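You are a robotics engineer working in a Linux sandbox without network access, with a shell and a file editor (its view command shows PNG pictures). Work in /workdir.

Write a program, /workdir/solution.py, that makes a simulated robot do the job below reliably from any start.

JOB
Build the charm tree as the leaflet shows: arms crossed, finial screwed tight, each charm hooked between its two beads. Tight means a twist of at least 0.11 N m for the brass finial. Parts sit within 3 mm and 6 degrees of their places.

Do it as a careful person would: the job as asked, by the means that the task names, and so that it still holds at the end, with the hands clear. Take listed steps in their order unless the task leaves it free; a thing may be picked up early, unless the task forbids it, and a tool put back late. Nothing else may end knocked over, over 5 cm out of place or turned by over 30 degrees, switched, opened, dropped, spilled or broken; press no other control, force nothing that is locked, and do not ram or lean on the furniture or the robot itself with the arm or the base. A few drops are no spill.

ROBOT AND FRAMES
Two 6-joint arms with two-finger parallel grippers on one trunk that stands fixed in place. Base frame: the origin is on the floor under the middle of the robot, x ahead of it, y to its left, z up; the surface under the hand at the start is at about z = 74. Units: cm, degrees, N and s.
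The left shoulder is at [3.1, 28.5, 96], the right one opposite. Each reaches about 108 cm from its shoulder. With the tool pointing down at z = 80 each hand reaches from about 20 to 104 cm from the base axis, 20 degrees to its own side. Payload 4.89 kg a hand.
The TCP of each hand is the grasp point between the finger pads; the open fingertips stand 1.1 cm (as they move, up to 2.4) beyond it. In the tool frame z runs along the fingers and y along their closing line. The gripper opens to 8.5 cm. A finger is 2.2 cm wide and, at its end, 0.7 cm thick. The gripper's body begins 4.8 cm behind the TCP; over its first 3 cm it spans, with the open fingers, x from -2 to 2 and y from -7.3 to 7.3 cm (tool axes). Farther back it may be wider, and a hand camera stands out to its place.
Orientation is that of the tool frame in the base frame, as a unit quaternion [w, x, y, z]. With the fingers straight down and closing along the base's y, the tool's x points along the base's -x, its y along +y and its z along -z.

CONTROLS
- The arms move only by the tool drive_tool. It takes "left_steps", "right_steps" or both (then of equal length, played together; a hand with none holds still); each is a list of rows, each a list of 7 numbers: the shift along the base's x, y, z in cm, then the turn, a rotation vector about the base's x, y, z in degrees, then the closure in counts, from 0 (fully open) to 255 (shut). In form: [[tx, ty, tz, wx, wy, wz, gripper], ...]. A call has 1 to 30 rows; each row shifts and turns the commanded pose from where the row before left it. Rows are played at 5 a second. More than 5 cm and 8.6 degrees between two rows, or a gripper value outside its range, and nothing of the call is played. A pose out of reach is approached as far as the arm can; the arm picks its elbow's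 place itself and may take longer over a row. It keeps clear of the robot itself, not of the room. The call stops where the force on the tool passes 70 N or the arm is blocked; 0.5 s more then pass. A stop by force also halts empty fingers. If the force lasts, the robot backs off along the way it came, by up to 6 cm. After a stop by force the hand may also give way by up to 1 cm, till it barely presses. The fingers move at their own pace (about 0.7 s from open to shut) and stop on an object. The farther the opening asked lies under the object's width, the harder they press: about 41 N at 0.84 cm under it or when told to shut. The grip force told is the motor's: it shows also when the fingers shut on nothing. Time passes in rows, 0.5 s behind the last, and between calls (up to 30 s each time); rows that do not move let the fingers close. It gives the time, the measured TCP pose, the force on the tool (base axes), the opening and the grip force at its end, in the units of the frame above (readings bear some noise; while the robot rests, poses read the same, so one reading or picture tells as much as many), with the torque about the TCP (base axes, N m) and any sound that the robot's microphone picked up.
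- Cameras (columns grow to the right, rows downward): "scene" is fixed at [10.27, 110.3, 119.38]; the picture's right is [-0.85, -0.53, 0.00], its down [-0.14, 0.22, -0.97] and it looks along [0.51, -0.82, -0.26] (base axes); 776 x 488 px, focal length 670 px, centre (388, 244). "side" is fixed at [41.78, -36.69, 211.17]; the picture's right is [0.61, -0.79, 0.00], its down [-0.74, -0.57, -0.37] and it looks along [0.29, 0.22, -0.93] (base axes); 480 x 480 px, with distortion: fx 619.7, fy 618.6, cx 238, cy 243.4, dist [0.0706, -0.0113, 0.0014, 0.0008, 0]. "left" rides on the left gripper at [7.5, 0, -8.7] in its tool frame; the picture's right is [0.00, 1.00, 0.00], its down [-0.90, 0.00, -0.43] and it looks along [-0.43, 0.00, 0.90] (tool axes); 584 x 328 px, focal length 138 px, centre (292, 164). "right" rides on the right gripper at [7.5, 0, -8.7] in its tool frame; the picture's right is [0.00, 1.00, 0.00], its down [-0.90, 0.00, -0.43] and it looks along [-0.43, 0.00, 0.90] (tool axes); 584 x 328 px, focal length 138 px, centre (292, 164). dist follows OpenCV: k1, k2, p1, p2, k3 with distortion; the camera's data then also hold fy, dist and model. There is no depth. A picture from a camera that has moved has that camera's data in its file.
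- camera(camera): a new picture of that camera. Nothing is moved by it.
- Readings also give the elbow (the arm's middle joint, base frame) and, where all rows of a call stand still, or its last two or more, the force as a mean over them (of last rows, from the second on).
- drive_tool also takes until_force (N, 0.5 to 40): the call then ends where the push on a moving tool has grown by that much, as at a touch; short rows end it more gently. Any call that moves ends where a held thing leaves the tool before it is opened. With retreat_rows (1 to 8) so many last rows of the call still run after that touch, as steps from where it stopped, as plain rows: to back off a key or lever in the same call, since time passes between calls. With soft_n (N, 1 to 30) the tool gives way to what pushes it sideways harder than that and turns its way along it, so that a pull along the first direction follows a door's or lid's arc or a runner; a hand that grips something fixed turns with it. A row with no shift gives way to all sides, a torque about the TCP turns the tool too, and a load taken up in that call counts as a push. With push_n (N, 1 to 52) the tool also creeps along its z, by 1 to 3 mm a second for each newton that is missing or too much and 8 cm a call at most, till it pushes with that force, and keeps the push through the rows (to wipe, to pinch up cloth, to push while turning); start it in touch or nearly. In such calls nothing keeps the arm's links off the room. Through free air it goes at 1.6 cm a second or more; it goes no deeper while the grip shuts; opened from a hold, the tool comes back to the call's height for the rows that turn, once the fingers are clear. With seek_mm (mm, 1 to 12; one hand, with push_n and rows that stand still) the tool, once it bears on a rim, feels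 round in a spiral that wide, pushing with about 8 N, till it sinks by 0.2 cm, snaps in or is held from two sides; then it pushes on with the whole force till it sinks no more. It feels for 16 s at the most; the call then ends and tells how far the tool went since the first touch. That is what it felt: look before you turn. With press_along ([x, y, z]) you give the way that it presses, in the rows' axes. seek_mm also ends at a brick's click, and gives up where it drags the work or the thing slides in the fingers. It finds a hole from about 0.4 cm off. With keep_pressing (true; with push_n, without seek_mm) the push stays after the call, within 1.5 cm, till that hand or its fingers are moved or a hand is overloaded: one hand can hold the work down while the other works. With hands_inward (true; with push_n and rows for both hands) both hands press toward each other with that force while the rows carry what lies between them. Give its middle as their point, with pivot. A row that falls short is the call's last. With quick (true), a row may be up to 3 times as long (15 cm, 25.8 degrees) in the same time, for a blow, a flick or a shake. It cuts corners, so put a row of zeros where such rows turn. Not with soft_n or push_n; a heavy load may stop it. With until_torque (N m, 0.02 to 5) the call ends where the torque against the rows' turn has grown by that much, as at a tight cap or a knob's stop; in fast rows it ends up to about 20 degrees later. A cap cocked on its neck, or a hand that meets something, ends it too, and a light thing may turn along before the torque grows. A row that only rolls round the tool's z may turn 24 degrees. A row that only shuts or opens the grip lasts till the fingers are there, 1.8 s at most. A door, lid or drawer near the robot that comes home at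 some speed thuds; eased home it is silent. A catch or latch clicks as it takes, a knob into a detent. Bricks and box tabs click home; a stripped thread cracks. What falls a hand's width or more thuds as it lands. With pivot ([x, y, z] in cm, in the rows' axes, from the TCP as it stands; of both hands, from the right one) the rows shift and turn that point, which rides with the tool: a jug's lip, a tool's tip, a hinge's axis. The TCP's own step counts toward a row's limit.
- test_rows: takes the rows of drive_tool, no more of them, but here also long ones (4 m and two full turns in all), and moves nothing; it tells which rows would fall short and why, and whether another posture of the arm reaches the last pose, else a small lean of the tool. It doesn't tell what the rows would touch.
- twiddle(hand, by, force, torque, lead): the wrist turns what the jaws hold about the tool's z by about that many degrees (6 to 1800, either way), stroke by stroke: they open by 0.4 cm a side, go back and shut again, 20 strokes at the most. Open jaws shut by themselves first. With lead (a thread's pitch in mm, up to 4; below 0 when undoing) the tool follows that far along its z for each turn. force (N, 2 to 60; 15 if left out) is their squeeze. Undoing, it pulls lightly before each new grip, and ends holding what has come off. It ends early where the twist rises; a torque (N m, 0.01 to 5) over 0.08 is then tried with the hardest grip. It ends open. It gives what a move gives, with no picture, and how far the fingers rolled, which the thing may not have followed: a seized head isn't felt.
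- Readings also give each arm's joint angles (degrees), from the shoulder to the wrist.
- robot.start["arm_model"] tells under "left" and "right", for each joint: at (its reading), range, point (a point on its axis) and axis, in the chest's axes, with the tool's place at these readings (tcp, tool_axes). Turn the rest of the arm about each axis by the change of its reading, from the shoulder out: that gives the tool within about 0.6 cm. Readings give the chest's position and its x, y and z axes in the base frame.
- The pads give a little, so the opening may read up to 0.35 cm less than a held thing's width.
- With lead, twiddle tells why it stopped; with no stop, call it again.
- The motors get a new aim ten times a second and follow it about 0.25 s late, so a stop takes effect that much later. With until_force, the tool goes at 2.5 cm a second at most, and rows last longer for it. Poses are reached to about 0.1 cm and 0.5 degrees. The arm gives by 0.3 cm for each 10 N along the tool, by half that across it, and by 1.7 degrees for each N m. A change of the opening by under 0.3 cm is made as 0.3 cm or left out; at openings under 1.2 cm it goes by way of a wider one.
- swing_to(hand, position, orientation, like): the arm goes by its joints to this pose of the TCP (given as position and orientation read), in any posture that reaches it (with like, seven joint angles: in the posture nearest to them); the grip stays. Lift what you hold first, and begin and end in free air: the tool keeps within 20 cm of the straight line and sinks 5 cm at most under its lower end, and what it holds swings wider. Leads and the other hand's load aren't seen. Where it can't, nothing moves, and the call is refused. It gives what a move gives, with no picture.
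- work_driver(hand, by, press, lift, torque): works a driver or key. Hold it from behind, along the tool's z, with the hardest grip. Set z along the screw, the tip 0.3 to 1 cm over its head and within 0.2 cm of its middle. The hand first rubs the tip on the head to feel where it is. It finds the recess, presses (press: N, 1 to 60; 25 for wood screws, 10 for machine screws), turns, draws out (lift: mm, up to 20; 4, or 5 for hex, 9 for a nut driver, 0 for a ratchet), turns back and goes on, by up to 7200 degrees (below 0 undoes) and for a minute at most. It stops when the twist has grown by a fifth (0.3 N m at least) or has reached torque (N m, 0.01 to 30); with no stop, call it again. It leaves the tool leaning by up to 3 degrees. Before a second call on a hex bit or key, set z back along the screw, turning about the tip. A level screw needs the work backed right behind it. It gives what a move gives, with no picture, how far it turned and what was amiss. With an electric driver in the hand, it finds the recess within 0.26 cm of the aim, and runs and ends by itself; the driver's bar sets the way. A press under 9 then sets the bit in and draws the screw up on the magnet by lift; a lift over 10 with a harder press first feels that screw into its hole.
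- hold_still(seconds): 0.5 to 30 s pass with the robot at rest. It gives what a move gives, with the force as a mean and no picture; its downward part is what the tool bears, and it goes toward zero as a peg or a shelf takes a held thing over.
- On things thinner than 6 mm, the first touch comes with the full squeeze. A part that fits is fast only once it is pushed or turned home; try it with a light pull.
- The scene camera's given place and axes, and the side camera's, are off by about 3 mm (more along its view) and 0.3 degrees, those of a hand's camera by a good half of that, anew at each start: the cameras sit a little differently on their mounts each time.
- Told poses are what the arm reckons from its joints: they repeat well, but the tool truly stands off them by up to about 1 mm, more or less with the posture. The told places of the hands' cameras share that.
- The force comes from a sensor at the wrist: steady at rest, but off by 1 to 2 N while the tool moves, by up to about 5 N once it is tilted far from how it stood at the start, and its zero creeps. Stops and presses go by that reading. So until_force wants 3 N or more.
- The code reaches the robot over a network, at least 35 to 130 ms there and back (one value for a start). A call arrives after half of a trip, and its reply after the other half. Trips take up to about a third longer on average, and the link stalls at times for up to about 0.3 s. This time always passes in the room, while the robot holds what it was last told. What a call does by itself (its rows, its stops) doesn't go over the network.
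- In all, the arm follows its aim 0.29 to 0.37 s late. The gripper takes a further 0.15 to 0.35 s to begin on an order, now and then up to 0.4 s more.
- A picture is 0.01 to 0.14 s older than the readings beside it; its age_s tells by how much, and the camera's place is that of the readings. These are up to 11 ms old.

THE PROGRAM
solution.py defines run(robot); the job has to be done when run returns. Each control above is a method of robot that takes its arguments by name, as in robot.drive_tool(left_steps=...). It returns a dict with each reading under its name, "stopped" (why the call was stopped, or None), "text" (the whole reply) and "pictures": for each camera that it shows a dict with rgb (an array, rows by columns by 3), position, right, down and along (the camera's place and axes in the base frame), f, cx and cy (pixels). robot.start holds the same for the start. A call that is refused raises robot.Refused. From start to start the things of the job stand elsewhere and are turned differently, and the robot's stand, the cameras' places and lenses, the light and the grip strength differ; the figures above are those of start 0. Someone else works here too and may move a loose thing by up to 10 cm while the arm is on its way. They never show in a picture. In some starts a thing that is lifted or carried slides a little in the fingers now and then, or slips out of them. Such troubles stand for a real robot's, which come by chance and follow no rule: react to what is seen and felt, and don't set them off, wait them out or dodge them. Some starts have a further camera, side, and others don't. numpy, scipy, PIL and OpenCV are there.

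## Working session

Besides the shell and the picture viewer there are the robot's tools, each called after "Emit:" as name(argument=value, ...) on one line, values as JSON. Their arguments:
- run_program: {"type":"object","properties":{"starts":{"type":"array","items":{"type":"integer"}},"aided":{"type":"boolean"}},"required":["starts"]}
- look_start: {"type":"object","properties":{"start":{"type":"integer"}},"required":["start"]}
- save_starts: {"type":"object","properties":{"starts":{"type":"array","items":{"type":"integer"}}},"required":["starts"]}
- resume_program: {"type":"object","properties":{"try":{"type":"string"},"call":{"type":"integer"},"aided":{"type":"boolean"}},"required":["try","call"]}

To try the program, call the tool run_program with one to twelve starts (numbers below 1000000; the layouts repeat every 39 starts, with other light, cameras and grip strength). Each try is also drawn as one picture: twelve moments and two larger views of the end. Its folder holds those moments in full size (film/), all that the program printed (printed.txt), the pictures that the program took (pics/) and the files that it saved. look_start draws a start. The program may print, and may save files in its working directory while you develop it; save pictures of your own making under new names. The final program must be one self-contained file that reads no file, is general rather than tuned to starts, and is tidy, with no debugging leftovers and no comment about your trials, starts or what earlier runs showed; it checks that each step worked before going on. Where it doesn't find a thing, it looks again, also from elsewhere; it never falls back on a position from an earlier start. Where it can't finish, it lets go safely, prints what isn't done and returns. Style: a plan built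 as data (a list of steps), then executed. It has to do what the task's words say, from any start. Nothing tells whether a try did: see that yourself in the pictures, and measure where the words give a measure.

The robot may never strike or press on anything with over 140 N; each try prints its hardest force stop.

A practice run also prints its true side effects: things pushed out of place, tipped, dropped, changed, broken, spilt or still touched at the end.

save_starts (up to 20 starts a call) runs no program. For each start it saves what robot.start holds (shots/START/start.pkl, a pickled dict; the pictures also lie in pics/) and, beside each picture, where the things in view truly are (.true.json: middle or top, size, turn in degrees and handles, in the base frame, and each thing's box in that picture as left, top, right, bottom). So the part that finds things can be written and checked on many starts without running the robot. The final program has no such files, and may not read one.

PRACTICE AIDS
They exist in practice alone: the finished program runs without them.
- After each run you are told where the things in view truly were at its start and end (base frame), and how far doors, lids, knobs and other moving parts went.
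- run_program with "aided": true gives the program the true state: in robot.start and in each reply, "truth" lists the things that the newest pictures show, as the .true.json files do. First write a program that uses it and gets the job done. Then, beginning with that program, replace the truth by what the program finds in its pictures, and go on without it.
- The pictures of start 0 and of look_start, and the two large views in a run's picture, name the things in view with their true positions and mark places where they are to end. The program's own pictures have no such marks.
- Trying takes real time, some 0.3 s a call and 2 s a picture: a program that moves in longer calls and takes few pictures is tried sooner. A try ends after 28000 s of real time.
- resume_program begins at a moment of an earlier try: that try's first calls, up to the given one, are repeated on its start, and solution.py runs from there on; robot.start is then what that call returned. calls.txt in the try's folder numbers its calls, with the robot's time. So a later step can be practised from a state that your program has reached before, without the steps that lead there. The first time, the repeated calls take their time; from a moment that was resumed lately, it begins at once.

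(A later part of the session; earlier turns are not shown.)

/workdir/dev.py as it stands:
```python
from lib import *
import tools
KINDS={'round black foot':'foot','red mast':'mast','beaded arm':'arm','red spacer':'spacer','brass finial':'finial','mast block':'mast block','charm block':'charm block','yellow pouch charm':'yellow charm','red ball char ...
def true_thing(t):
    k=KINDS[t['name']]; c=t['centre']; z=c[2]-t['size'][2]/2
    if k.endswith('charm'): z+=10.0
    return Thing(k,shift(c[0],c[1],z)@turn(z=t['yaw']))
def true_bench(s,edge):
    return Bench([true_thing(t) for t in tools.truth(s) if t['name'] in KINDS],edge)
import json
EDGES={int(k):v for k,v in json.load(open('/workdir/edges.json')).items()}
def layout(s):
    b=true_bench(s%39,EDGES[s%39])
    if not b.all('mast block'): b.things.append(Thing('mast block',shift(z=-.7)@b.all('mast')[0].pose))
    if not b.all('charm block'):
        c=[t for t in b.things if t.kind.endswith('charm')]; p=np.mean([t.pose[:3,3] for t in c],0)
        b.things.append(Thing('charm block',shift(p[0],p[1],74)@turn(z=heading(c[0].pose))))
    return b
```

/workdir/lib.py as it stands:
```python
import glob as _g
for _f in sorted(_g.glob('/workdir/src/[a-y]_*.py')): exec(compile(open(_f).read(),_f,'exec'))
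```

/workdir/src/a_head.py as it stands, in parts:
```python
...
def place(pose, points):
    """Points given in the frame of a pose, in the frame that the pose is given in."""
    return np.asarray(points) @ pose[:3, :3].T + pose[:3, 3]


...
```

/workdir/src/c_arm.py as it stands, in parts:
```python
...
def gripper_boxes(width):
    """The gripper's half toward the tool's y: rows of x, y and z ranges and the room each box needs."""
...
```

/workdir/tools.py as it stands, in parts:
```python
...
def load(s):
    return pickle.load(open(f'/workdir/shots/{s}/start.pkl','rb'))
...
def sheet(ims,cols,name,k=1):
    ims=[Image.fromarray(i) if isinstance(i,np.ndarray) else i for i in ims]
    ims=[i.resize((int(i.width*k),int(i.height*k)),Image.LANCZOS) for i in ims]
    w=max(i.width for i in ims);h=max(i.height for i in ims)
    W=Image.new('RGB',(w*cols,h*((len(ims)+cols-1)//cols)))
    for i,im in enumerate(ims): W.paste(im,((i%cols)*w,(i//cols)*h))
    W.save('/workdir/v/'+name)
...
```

View /workdir/v/a.png

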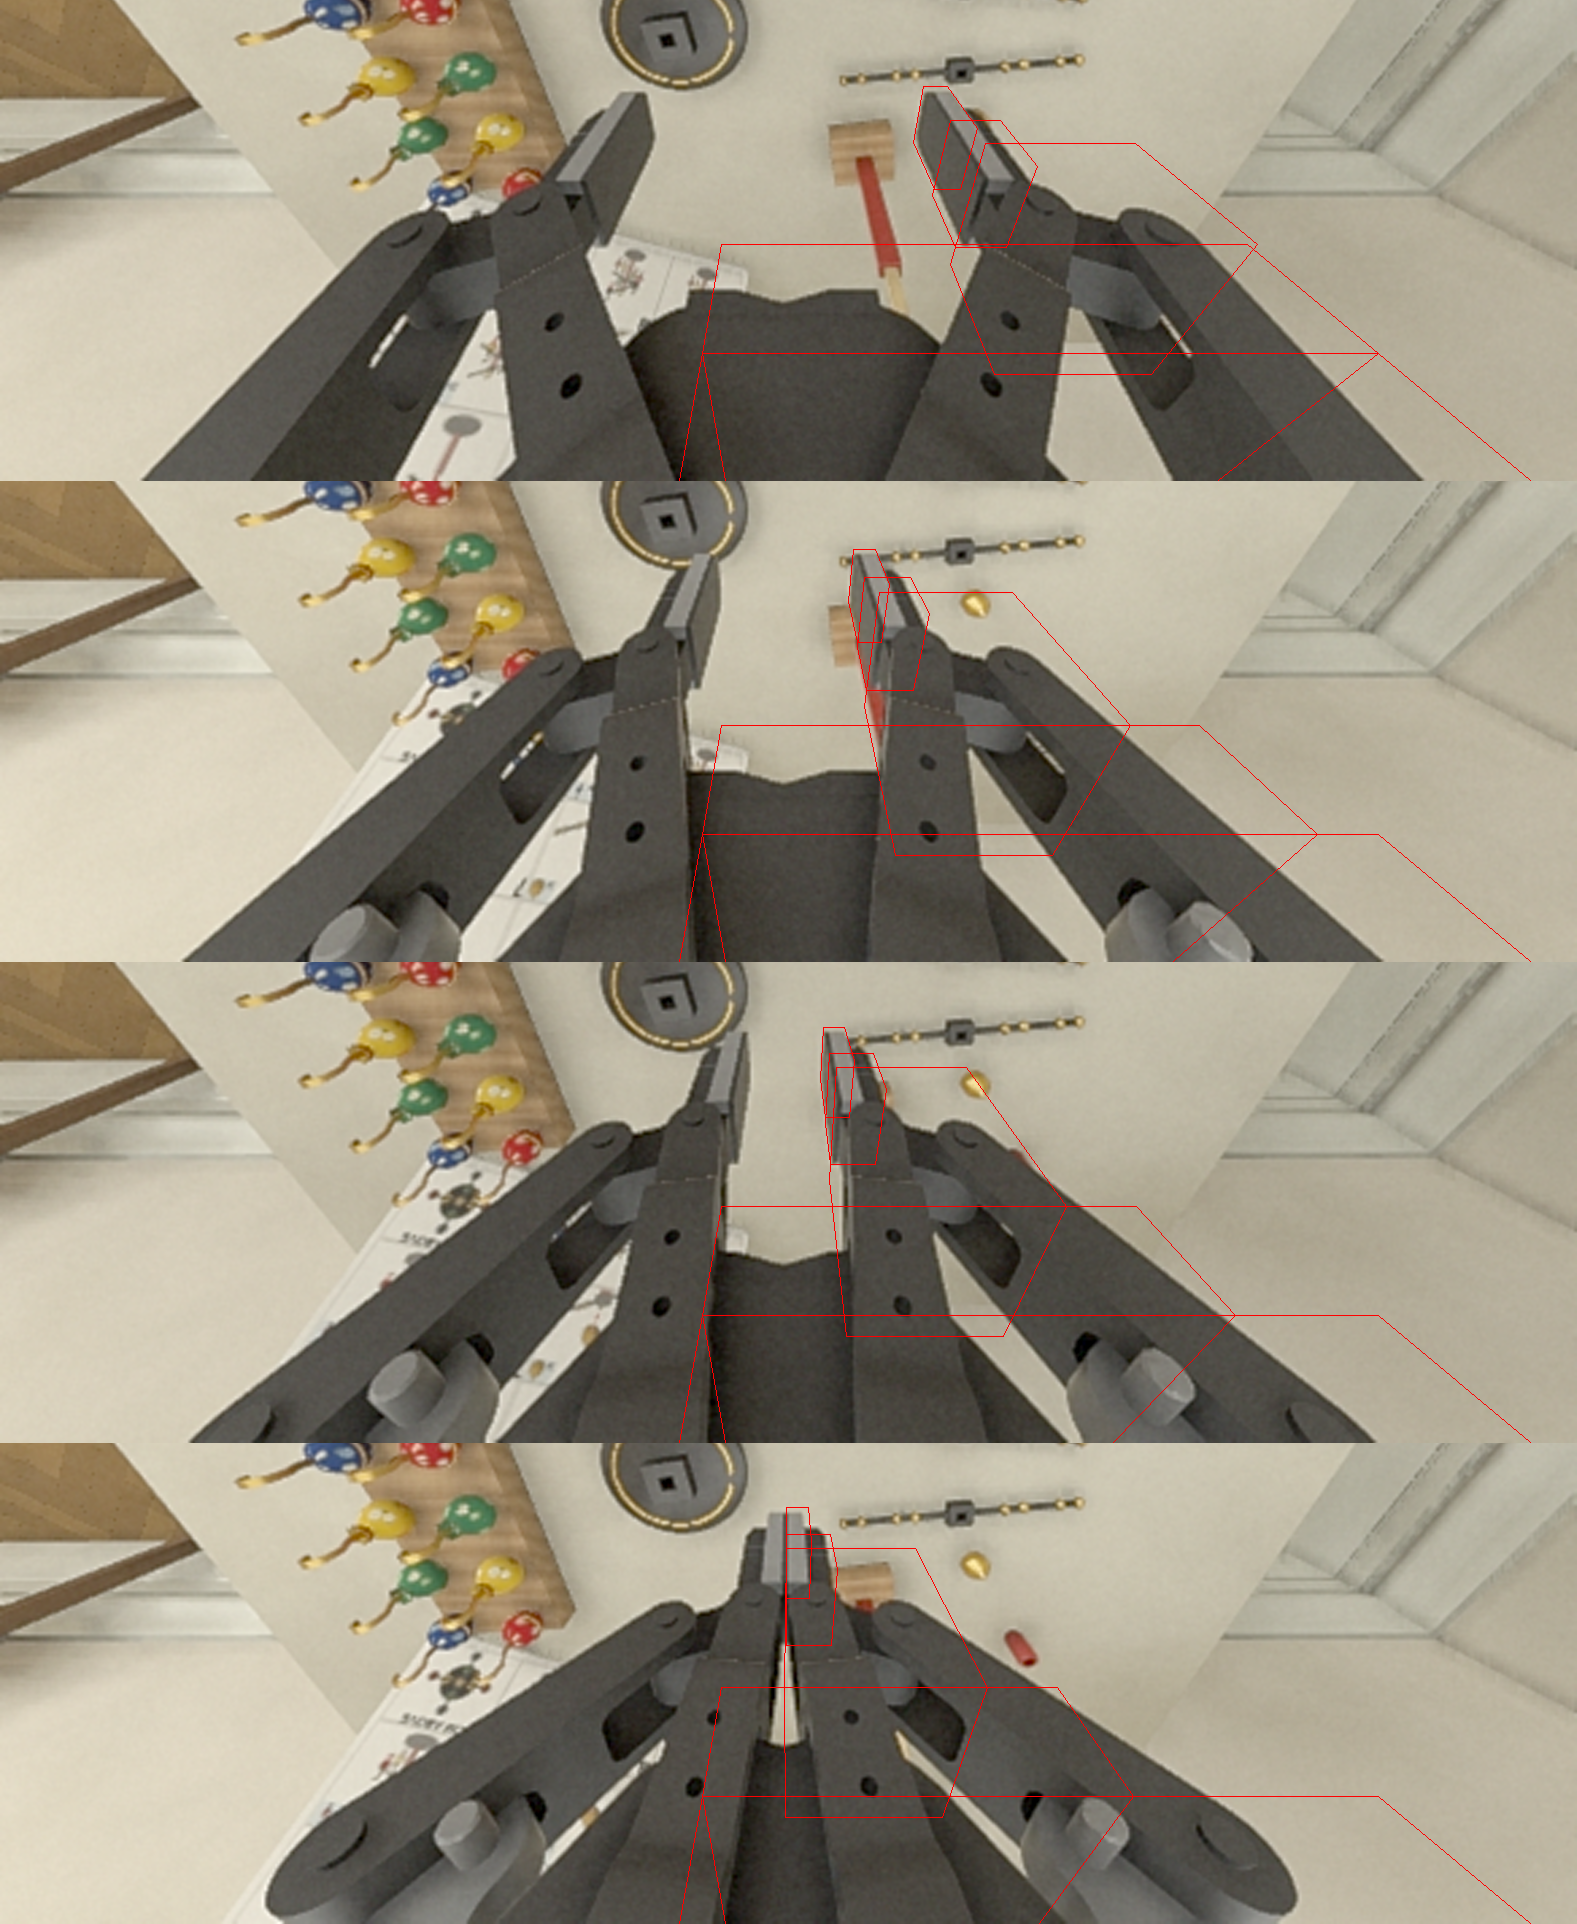

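```bash
cd /workdir && cat > src/e_view.py <<'EOF'


# ---------------------------------------------------------------------------------------------------
# Pictures
# ---------------------------------------------------------------------------------------------------

Shape = namedtuple('Shape', 'thing colour corners pixels')


def camera_pose(picture):
    pose = np.eye(4)
    pose[:3] = np.c_[picture['right'], picture['down'], picture['along'], picture['position']]
    return pose


def sample(image, pixels):
    """An image's values at pixels of any array shape; 0 outside it."""
    flat = np.reshape(pixels, (-1, np.shape(pixels)[-2], 2)).astype(np.float32)
    return cv2.remap(image, flat, None, cv2.INTER_LINEAR).reshape(np.shape(pixels)[:-1] + image.shape[2:])


def paint(image, pixels, value):
    cv2.fillConvexPoly(image, np.round(np.clip(pixels, -9999, 9999) * 16).astype(np.int32), value, shift=4)


class View:
    """A hand camera's picture, with the tool's pose and opening when it was taken."""

    def __init__(self, picture, tool, width):
        self.picture, self.tool, self.width = picture, tool, width
        self.camera = camera_pose(picture)
        self.size = picture['rgb'].shape[:2]

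    def project(self, points):
        """Pixels and depths of points in the base frame."""
        local = (points - self.camera[:3, 3]) @ self.camera[:3, :3]
        centre = self.picture['cx'] - 0.5, self.picture['cy'] - 0.5
        return self.picture['f'] * local[..., :2] / np.maximum(local[..., 2:], 0.3) + centre, local[..., 2]

    def outline(self, thing, colour, points):
        pixels, depths = self.project(points)
        if depths.min() < 0.5 or (pixels.max(0) < 0).any() or (pixels.min(0) > self.size[::-1]).any():
            return None
        hull = cv2.convexHull(pixels.astype(np.float32), returnPoints=False)[:, 0]
        return Shape(thing, colour, points[hull], pixels[hull])

    def draw(self, things):
        """The outlines of all solids from back to front, and an image of which of them each pixel shows."""
        layers = []
        for thing in things:
            for solid in thing.model.solids:
                points = place(thing.pose, solid.points)
                distance = norm(points.mean(0) - self.camera[:3, 3])
                local = (points - self.tool[:3, 3]) @ self.tool[:3, :3]
                layer = 0 if solid.flat else 3 if abs(local[:, 1]).max() < self.width / 2 + 0.6 else 1
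                layers.append((layer, points[:, 2].max() if solid.flat else -distance, thing, solid.colour, points))
        for index, limits in enumerate(gripper_boxes(self.width)[:5]):
            for side in (-1, 1):
                points = place(self.tool, list(product(limits[0:2], side * limits[2:4], limits[4:6])))
                layers.append((2 if index < 3 else 4, 0, None, 'dark', points))
        shapes = [self.outline(*layer[2:]) for layer in sorted(layers, key=lambda layer: layer[:2])]
        shapes = [shape for shape in shapes if shape]
        shown = np.full(self.size, -1, np.int16)
        for index, shape in enumerate(shapes):
            paint(shown, shape.pixels, index)
        return shapes, shown
EOF
cat >> dev.py <<'EOF'
def tool_of(d,h):
    T=np.eye(4); T[:3,:3]=Rotation.from_quat(d[h+'_orientation'],scalar_first=True).as_matrix(); T[:3,3]=d[h+'_position']; return T
def overlay(v,things,k=3,box=None,gamma=.75,extra=None):
    shapes,shown=v.draw(things)
    im=cv2.resize(np.clip((v.picture['rgb']/255.)**gamma*255,0,255).astype(np.uint8),None,fx=k,fy=k,interpolation=cv2.INTER_CUBIC)
    for i,s in enumerate(shapes):
        if s.thing is not None and (shown==i).any(): cv2.polylines(im,[((s.pixels+.5)*k*16-8).astype(np.int32)],True,(0,255,255),1,cv2.LINE_AA,4)
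    if extra is not None:
        for p,c in extra:
            for q in p: cv2.circle(im,tuple(((q+.5)*k).astype(int)),1,c,-1)
    if box is not None: im=im[max(0,int(box[1]*k)):int(box[3]*k),max(0,int(box[0]*k)):int(box[2]*k)]
    return im
EOF
python3 - <<'EOF'
import sys; sys.path.insert(0,'/workdir')
from dev import *
S={}; Ms=[]; W=[]
for s in range(39):
    d=tools.load(s); b=layout(s)
    for h in HANDS:
        v=View(d['pictures'][h],tool_of(d,h),8.52); M=inv(v.tool)@v.camera; Ms.append(M[:3,3])
        shapes,shown=v.draw(b.things)
        G=np.array([[(x,y,74) for x in np.arange(b.edge+2,b.edge+30,1.)] for y in np.arange(-40,45,1.)])
        px,dep=v.project(G); ok=(sample((shown<0).astype(np.float32),px)>.99)
        white=np.median(sample(v.picture['rgb'].astype(np.float32),px)[ok],0); W.append(white)
        rgb=v.picture['rgb']/white
        S.setdefault('table',[]).append(sample(rgb.astype(np.float32),px)[ok][::5])
        for i,sh in enumerate(shapes):
            if sh.thing is None: continue
            m=(shown==i).astype(np.uint8)
            if m.sum()<12: continue
            m=cv2.erode(m,np.ones((3,3)),iterations=1+(m.sum()>200))>0
            if m.any() and not (sh.thing.kind=='foot' and sh.colour=='gold'): S.setdefault(sh.colour+'/'+sh.thing.kind,[]).append(rgb[m][::max(1,m.sum()//60)])
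print(np.std(Ms,0),np.mean(Ms,0)); W=np.array(W); print(np.percentile(W,[0,10,50,90,100],0))
import pickle; pickle.dump(S,open('v/col.pkl','wb'))
for k in sorted(S):
    c=np.vstack(S[k])+.03; f=np.c_[np.log(c[:,0]/c[:,1]),np.log(c[:,2]/c[:,1]),np.log(c.max(1))]
    print(f'{k:22s}{len(c):6d}',*[np.percentile(f[:,j],[5,20,50,80,95]).round(2) for j in range(3)])
d=tools.load(6); v=View(d['pictures']['left'],tool_of(d,'left'),8.52); tools.sheet([overlay(v,layout(6).things)],1,'a.png')
EOF
```

```text
[0.03484814 0.03802997 0.04721621] [ 7.50778999e+00 -2.75291188e-03 -8.71429533e+00]
[[120.59912109 134.63867188 106.640625  ]
 [152.12421875 146.55078125 122.61811523]
 [173.77978516 168.33276367 143.27734375]
 [205.8984375  195.0453125  168.19599609]
 [224.875      213.99414062 192.3046875 ]]
blue/blue charm         8921 [-0.46 -0.37 -0.18  0.04  0.19] [-0.04  0.16  0.4   0.68  0.75] [-1.12 -0.71 -0.49 -0.26  0.07]
dark/arm               15449 [-0.04 -0.01  0.01  0.04  0.13] [-0.37 -0.12 -0.02  0.04  0.09] [-1.79 -1.29 -0.98 -0.68 -0.27]
dark/foot              13774 [-0.04 -0.02 -0.    0.03  0.11] [-0.15 -0.    0.06  0.1   0.12] [-2.35 -1.27 -0.98 -0.75 -0.61]
gold/arm                2329 [0.03 0.08 0.12 0.15 0.25] [-0.87 -0.4  -0.27 -0.18 -0.07] [-1.03 -0.51 -0.21 -0.    0.2 ]
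gold/blue charm         1057 [-0.02  0.04  0.14  0.23  0.34] [-0.77 -0.49 -0.22 -0.01  0.14] [-0.85 -0.55 -0.25  0.07  0.22]
gold/finial             2318 [0.08 0.14 0.19 0.24 0.27] [-1.08 -0.86 -0.63 -0.43 -0.24] [-0.45 -0.34 -0.18  0.1   0.33]
gold/green charm         683 [-0.09  0.05  0.16  0.24  0.28] [-1.01 -0.7  -0.4  -0.14 -0.01] [-0.87 -0.54 -0.3   0.02  0.15]
gold/mast                116 [0.03 0.08 0.15 0.21 0.26] [-0.66 -0.51 -0.31 -0.16 -0.02] [-0.31 -0.23 -0.13 -0.01  0.12]
gold/red charm           848 [0.03 0.13 0.24 0.36 0.74] [-0.87 -0.68 -0.42 -0.19  0.01] [-0.54 -0.42 -0.29 -0.03  0.24]
gold/yellow charm        696 [0.01 0.08 0.19 0.3  0.42] [-1.4  -0.67 -0.37 -0.08  0.02] [-0.63 -0.45 -0.25  0.07  0.19]
green/green charm       9038 [-0.73 -0.63 -0.41 -0.21 -0.06] [-0.51 -0.42 -0.35 -0.23 -0.11] [-1.02 -0.82 -0.62 -0.31  0.02]
red/mast                6358 [0.36 0.77 1.02 1.12 1.21] [-0.48 -0.26 -0.16 -0.1  -0.05] [-0.61 -0.48 -0.36 -0.25 -0.17]
red/red charm           9059 [0.33 0.48 0.98 1.59 1.78] [-0.6  -0.27 -0.07  0.03  0.14] [-0.53 -0.34 -0.22 -0.09  0.09]
red/spacer              3768 [0.28 0.62 0.88 0.99 1.41] [-0.33 -0.16 -0.09 -0.03  0.02] [-1.   -0.68 -0.46 -0.3  -0.16]
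table                  22544 [-0.01 -0.01  0.    0.01  0.01] [-0.02 -0.01  0.    0.01  0.01] [-0.12 -0.02  0.03  0.07  0.11]
wood/charm block        4918 [0.19 0.21 0.23 0.25 0.26] [-0.36 -0.31 -0.27 -0.24 -0.22] [-0.55 -0.42 -0.27 -0.17 -0.1 ]
wood/mast               1950 [0.09 0.11 0.13 0.16 0.25] [-0.32 -0.29 -0.25 -0.22 -0.16] [-0.26 -0.18 -0.06  0.04  0.12]
wood/mast block         3778 [0.18 0.21 0.23 0.25 0.27] [-0.38 -0.34 -0.29 -0.25 -0.2 ] [-0.62 -0.48 -0.26 -0.15 -0.09]
yellow/yellow charm     8995 [0.08 0.13 0.18 0.23 0.29] [-1.59 -1.31 -0.92 -0.49 -0.26] [-0.43 -0.17 -0.01  0.09  0.18]
```

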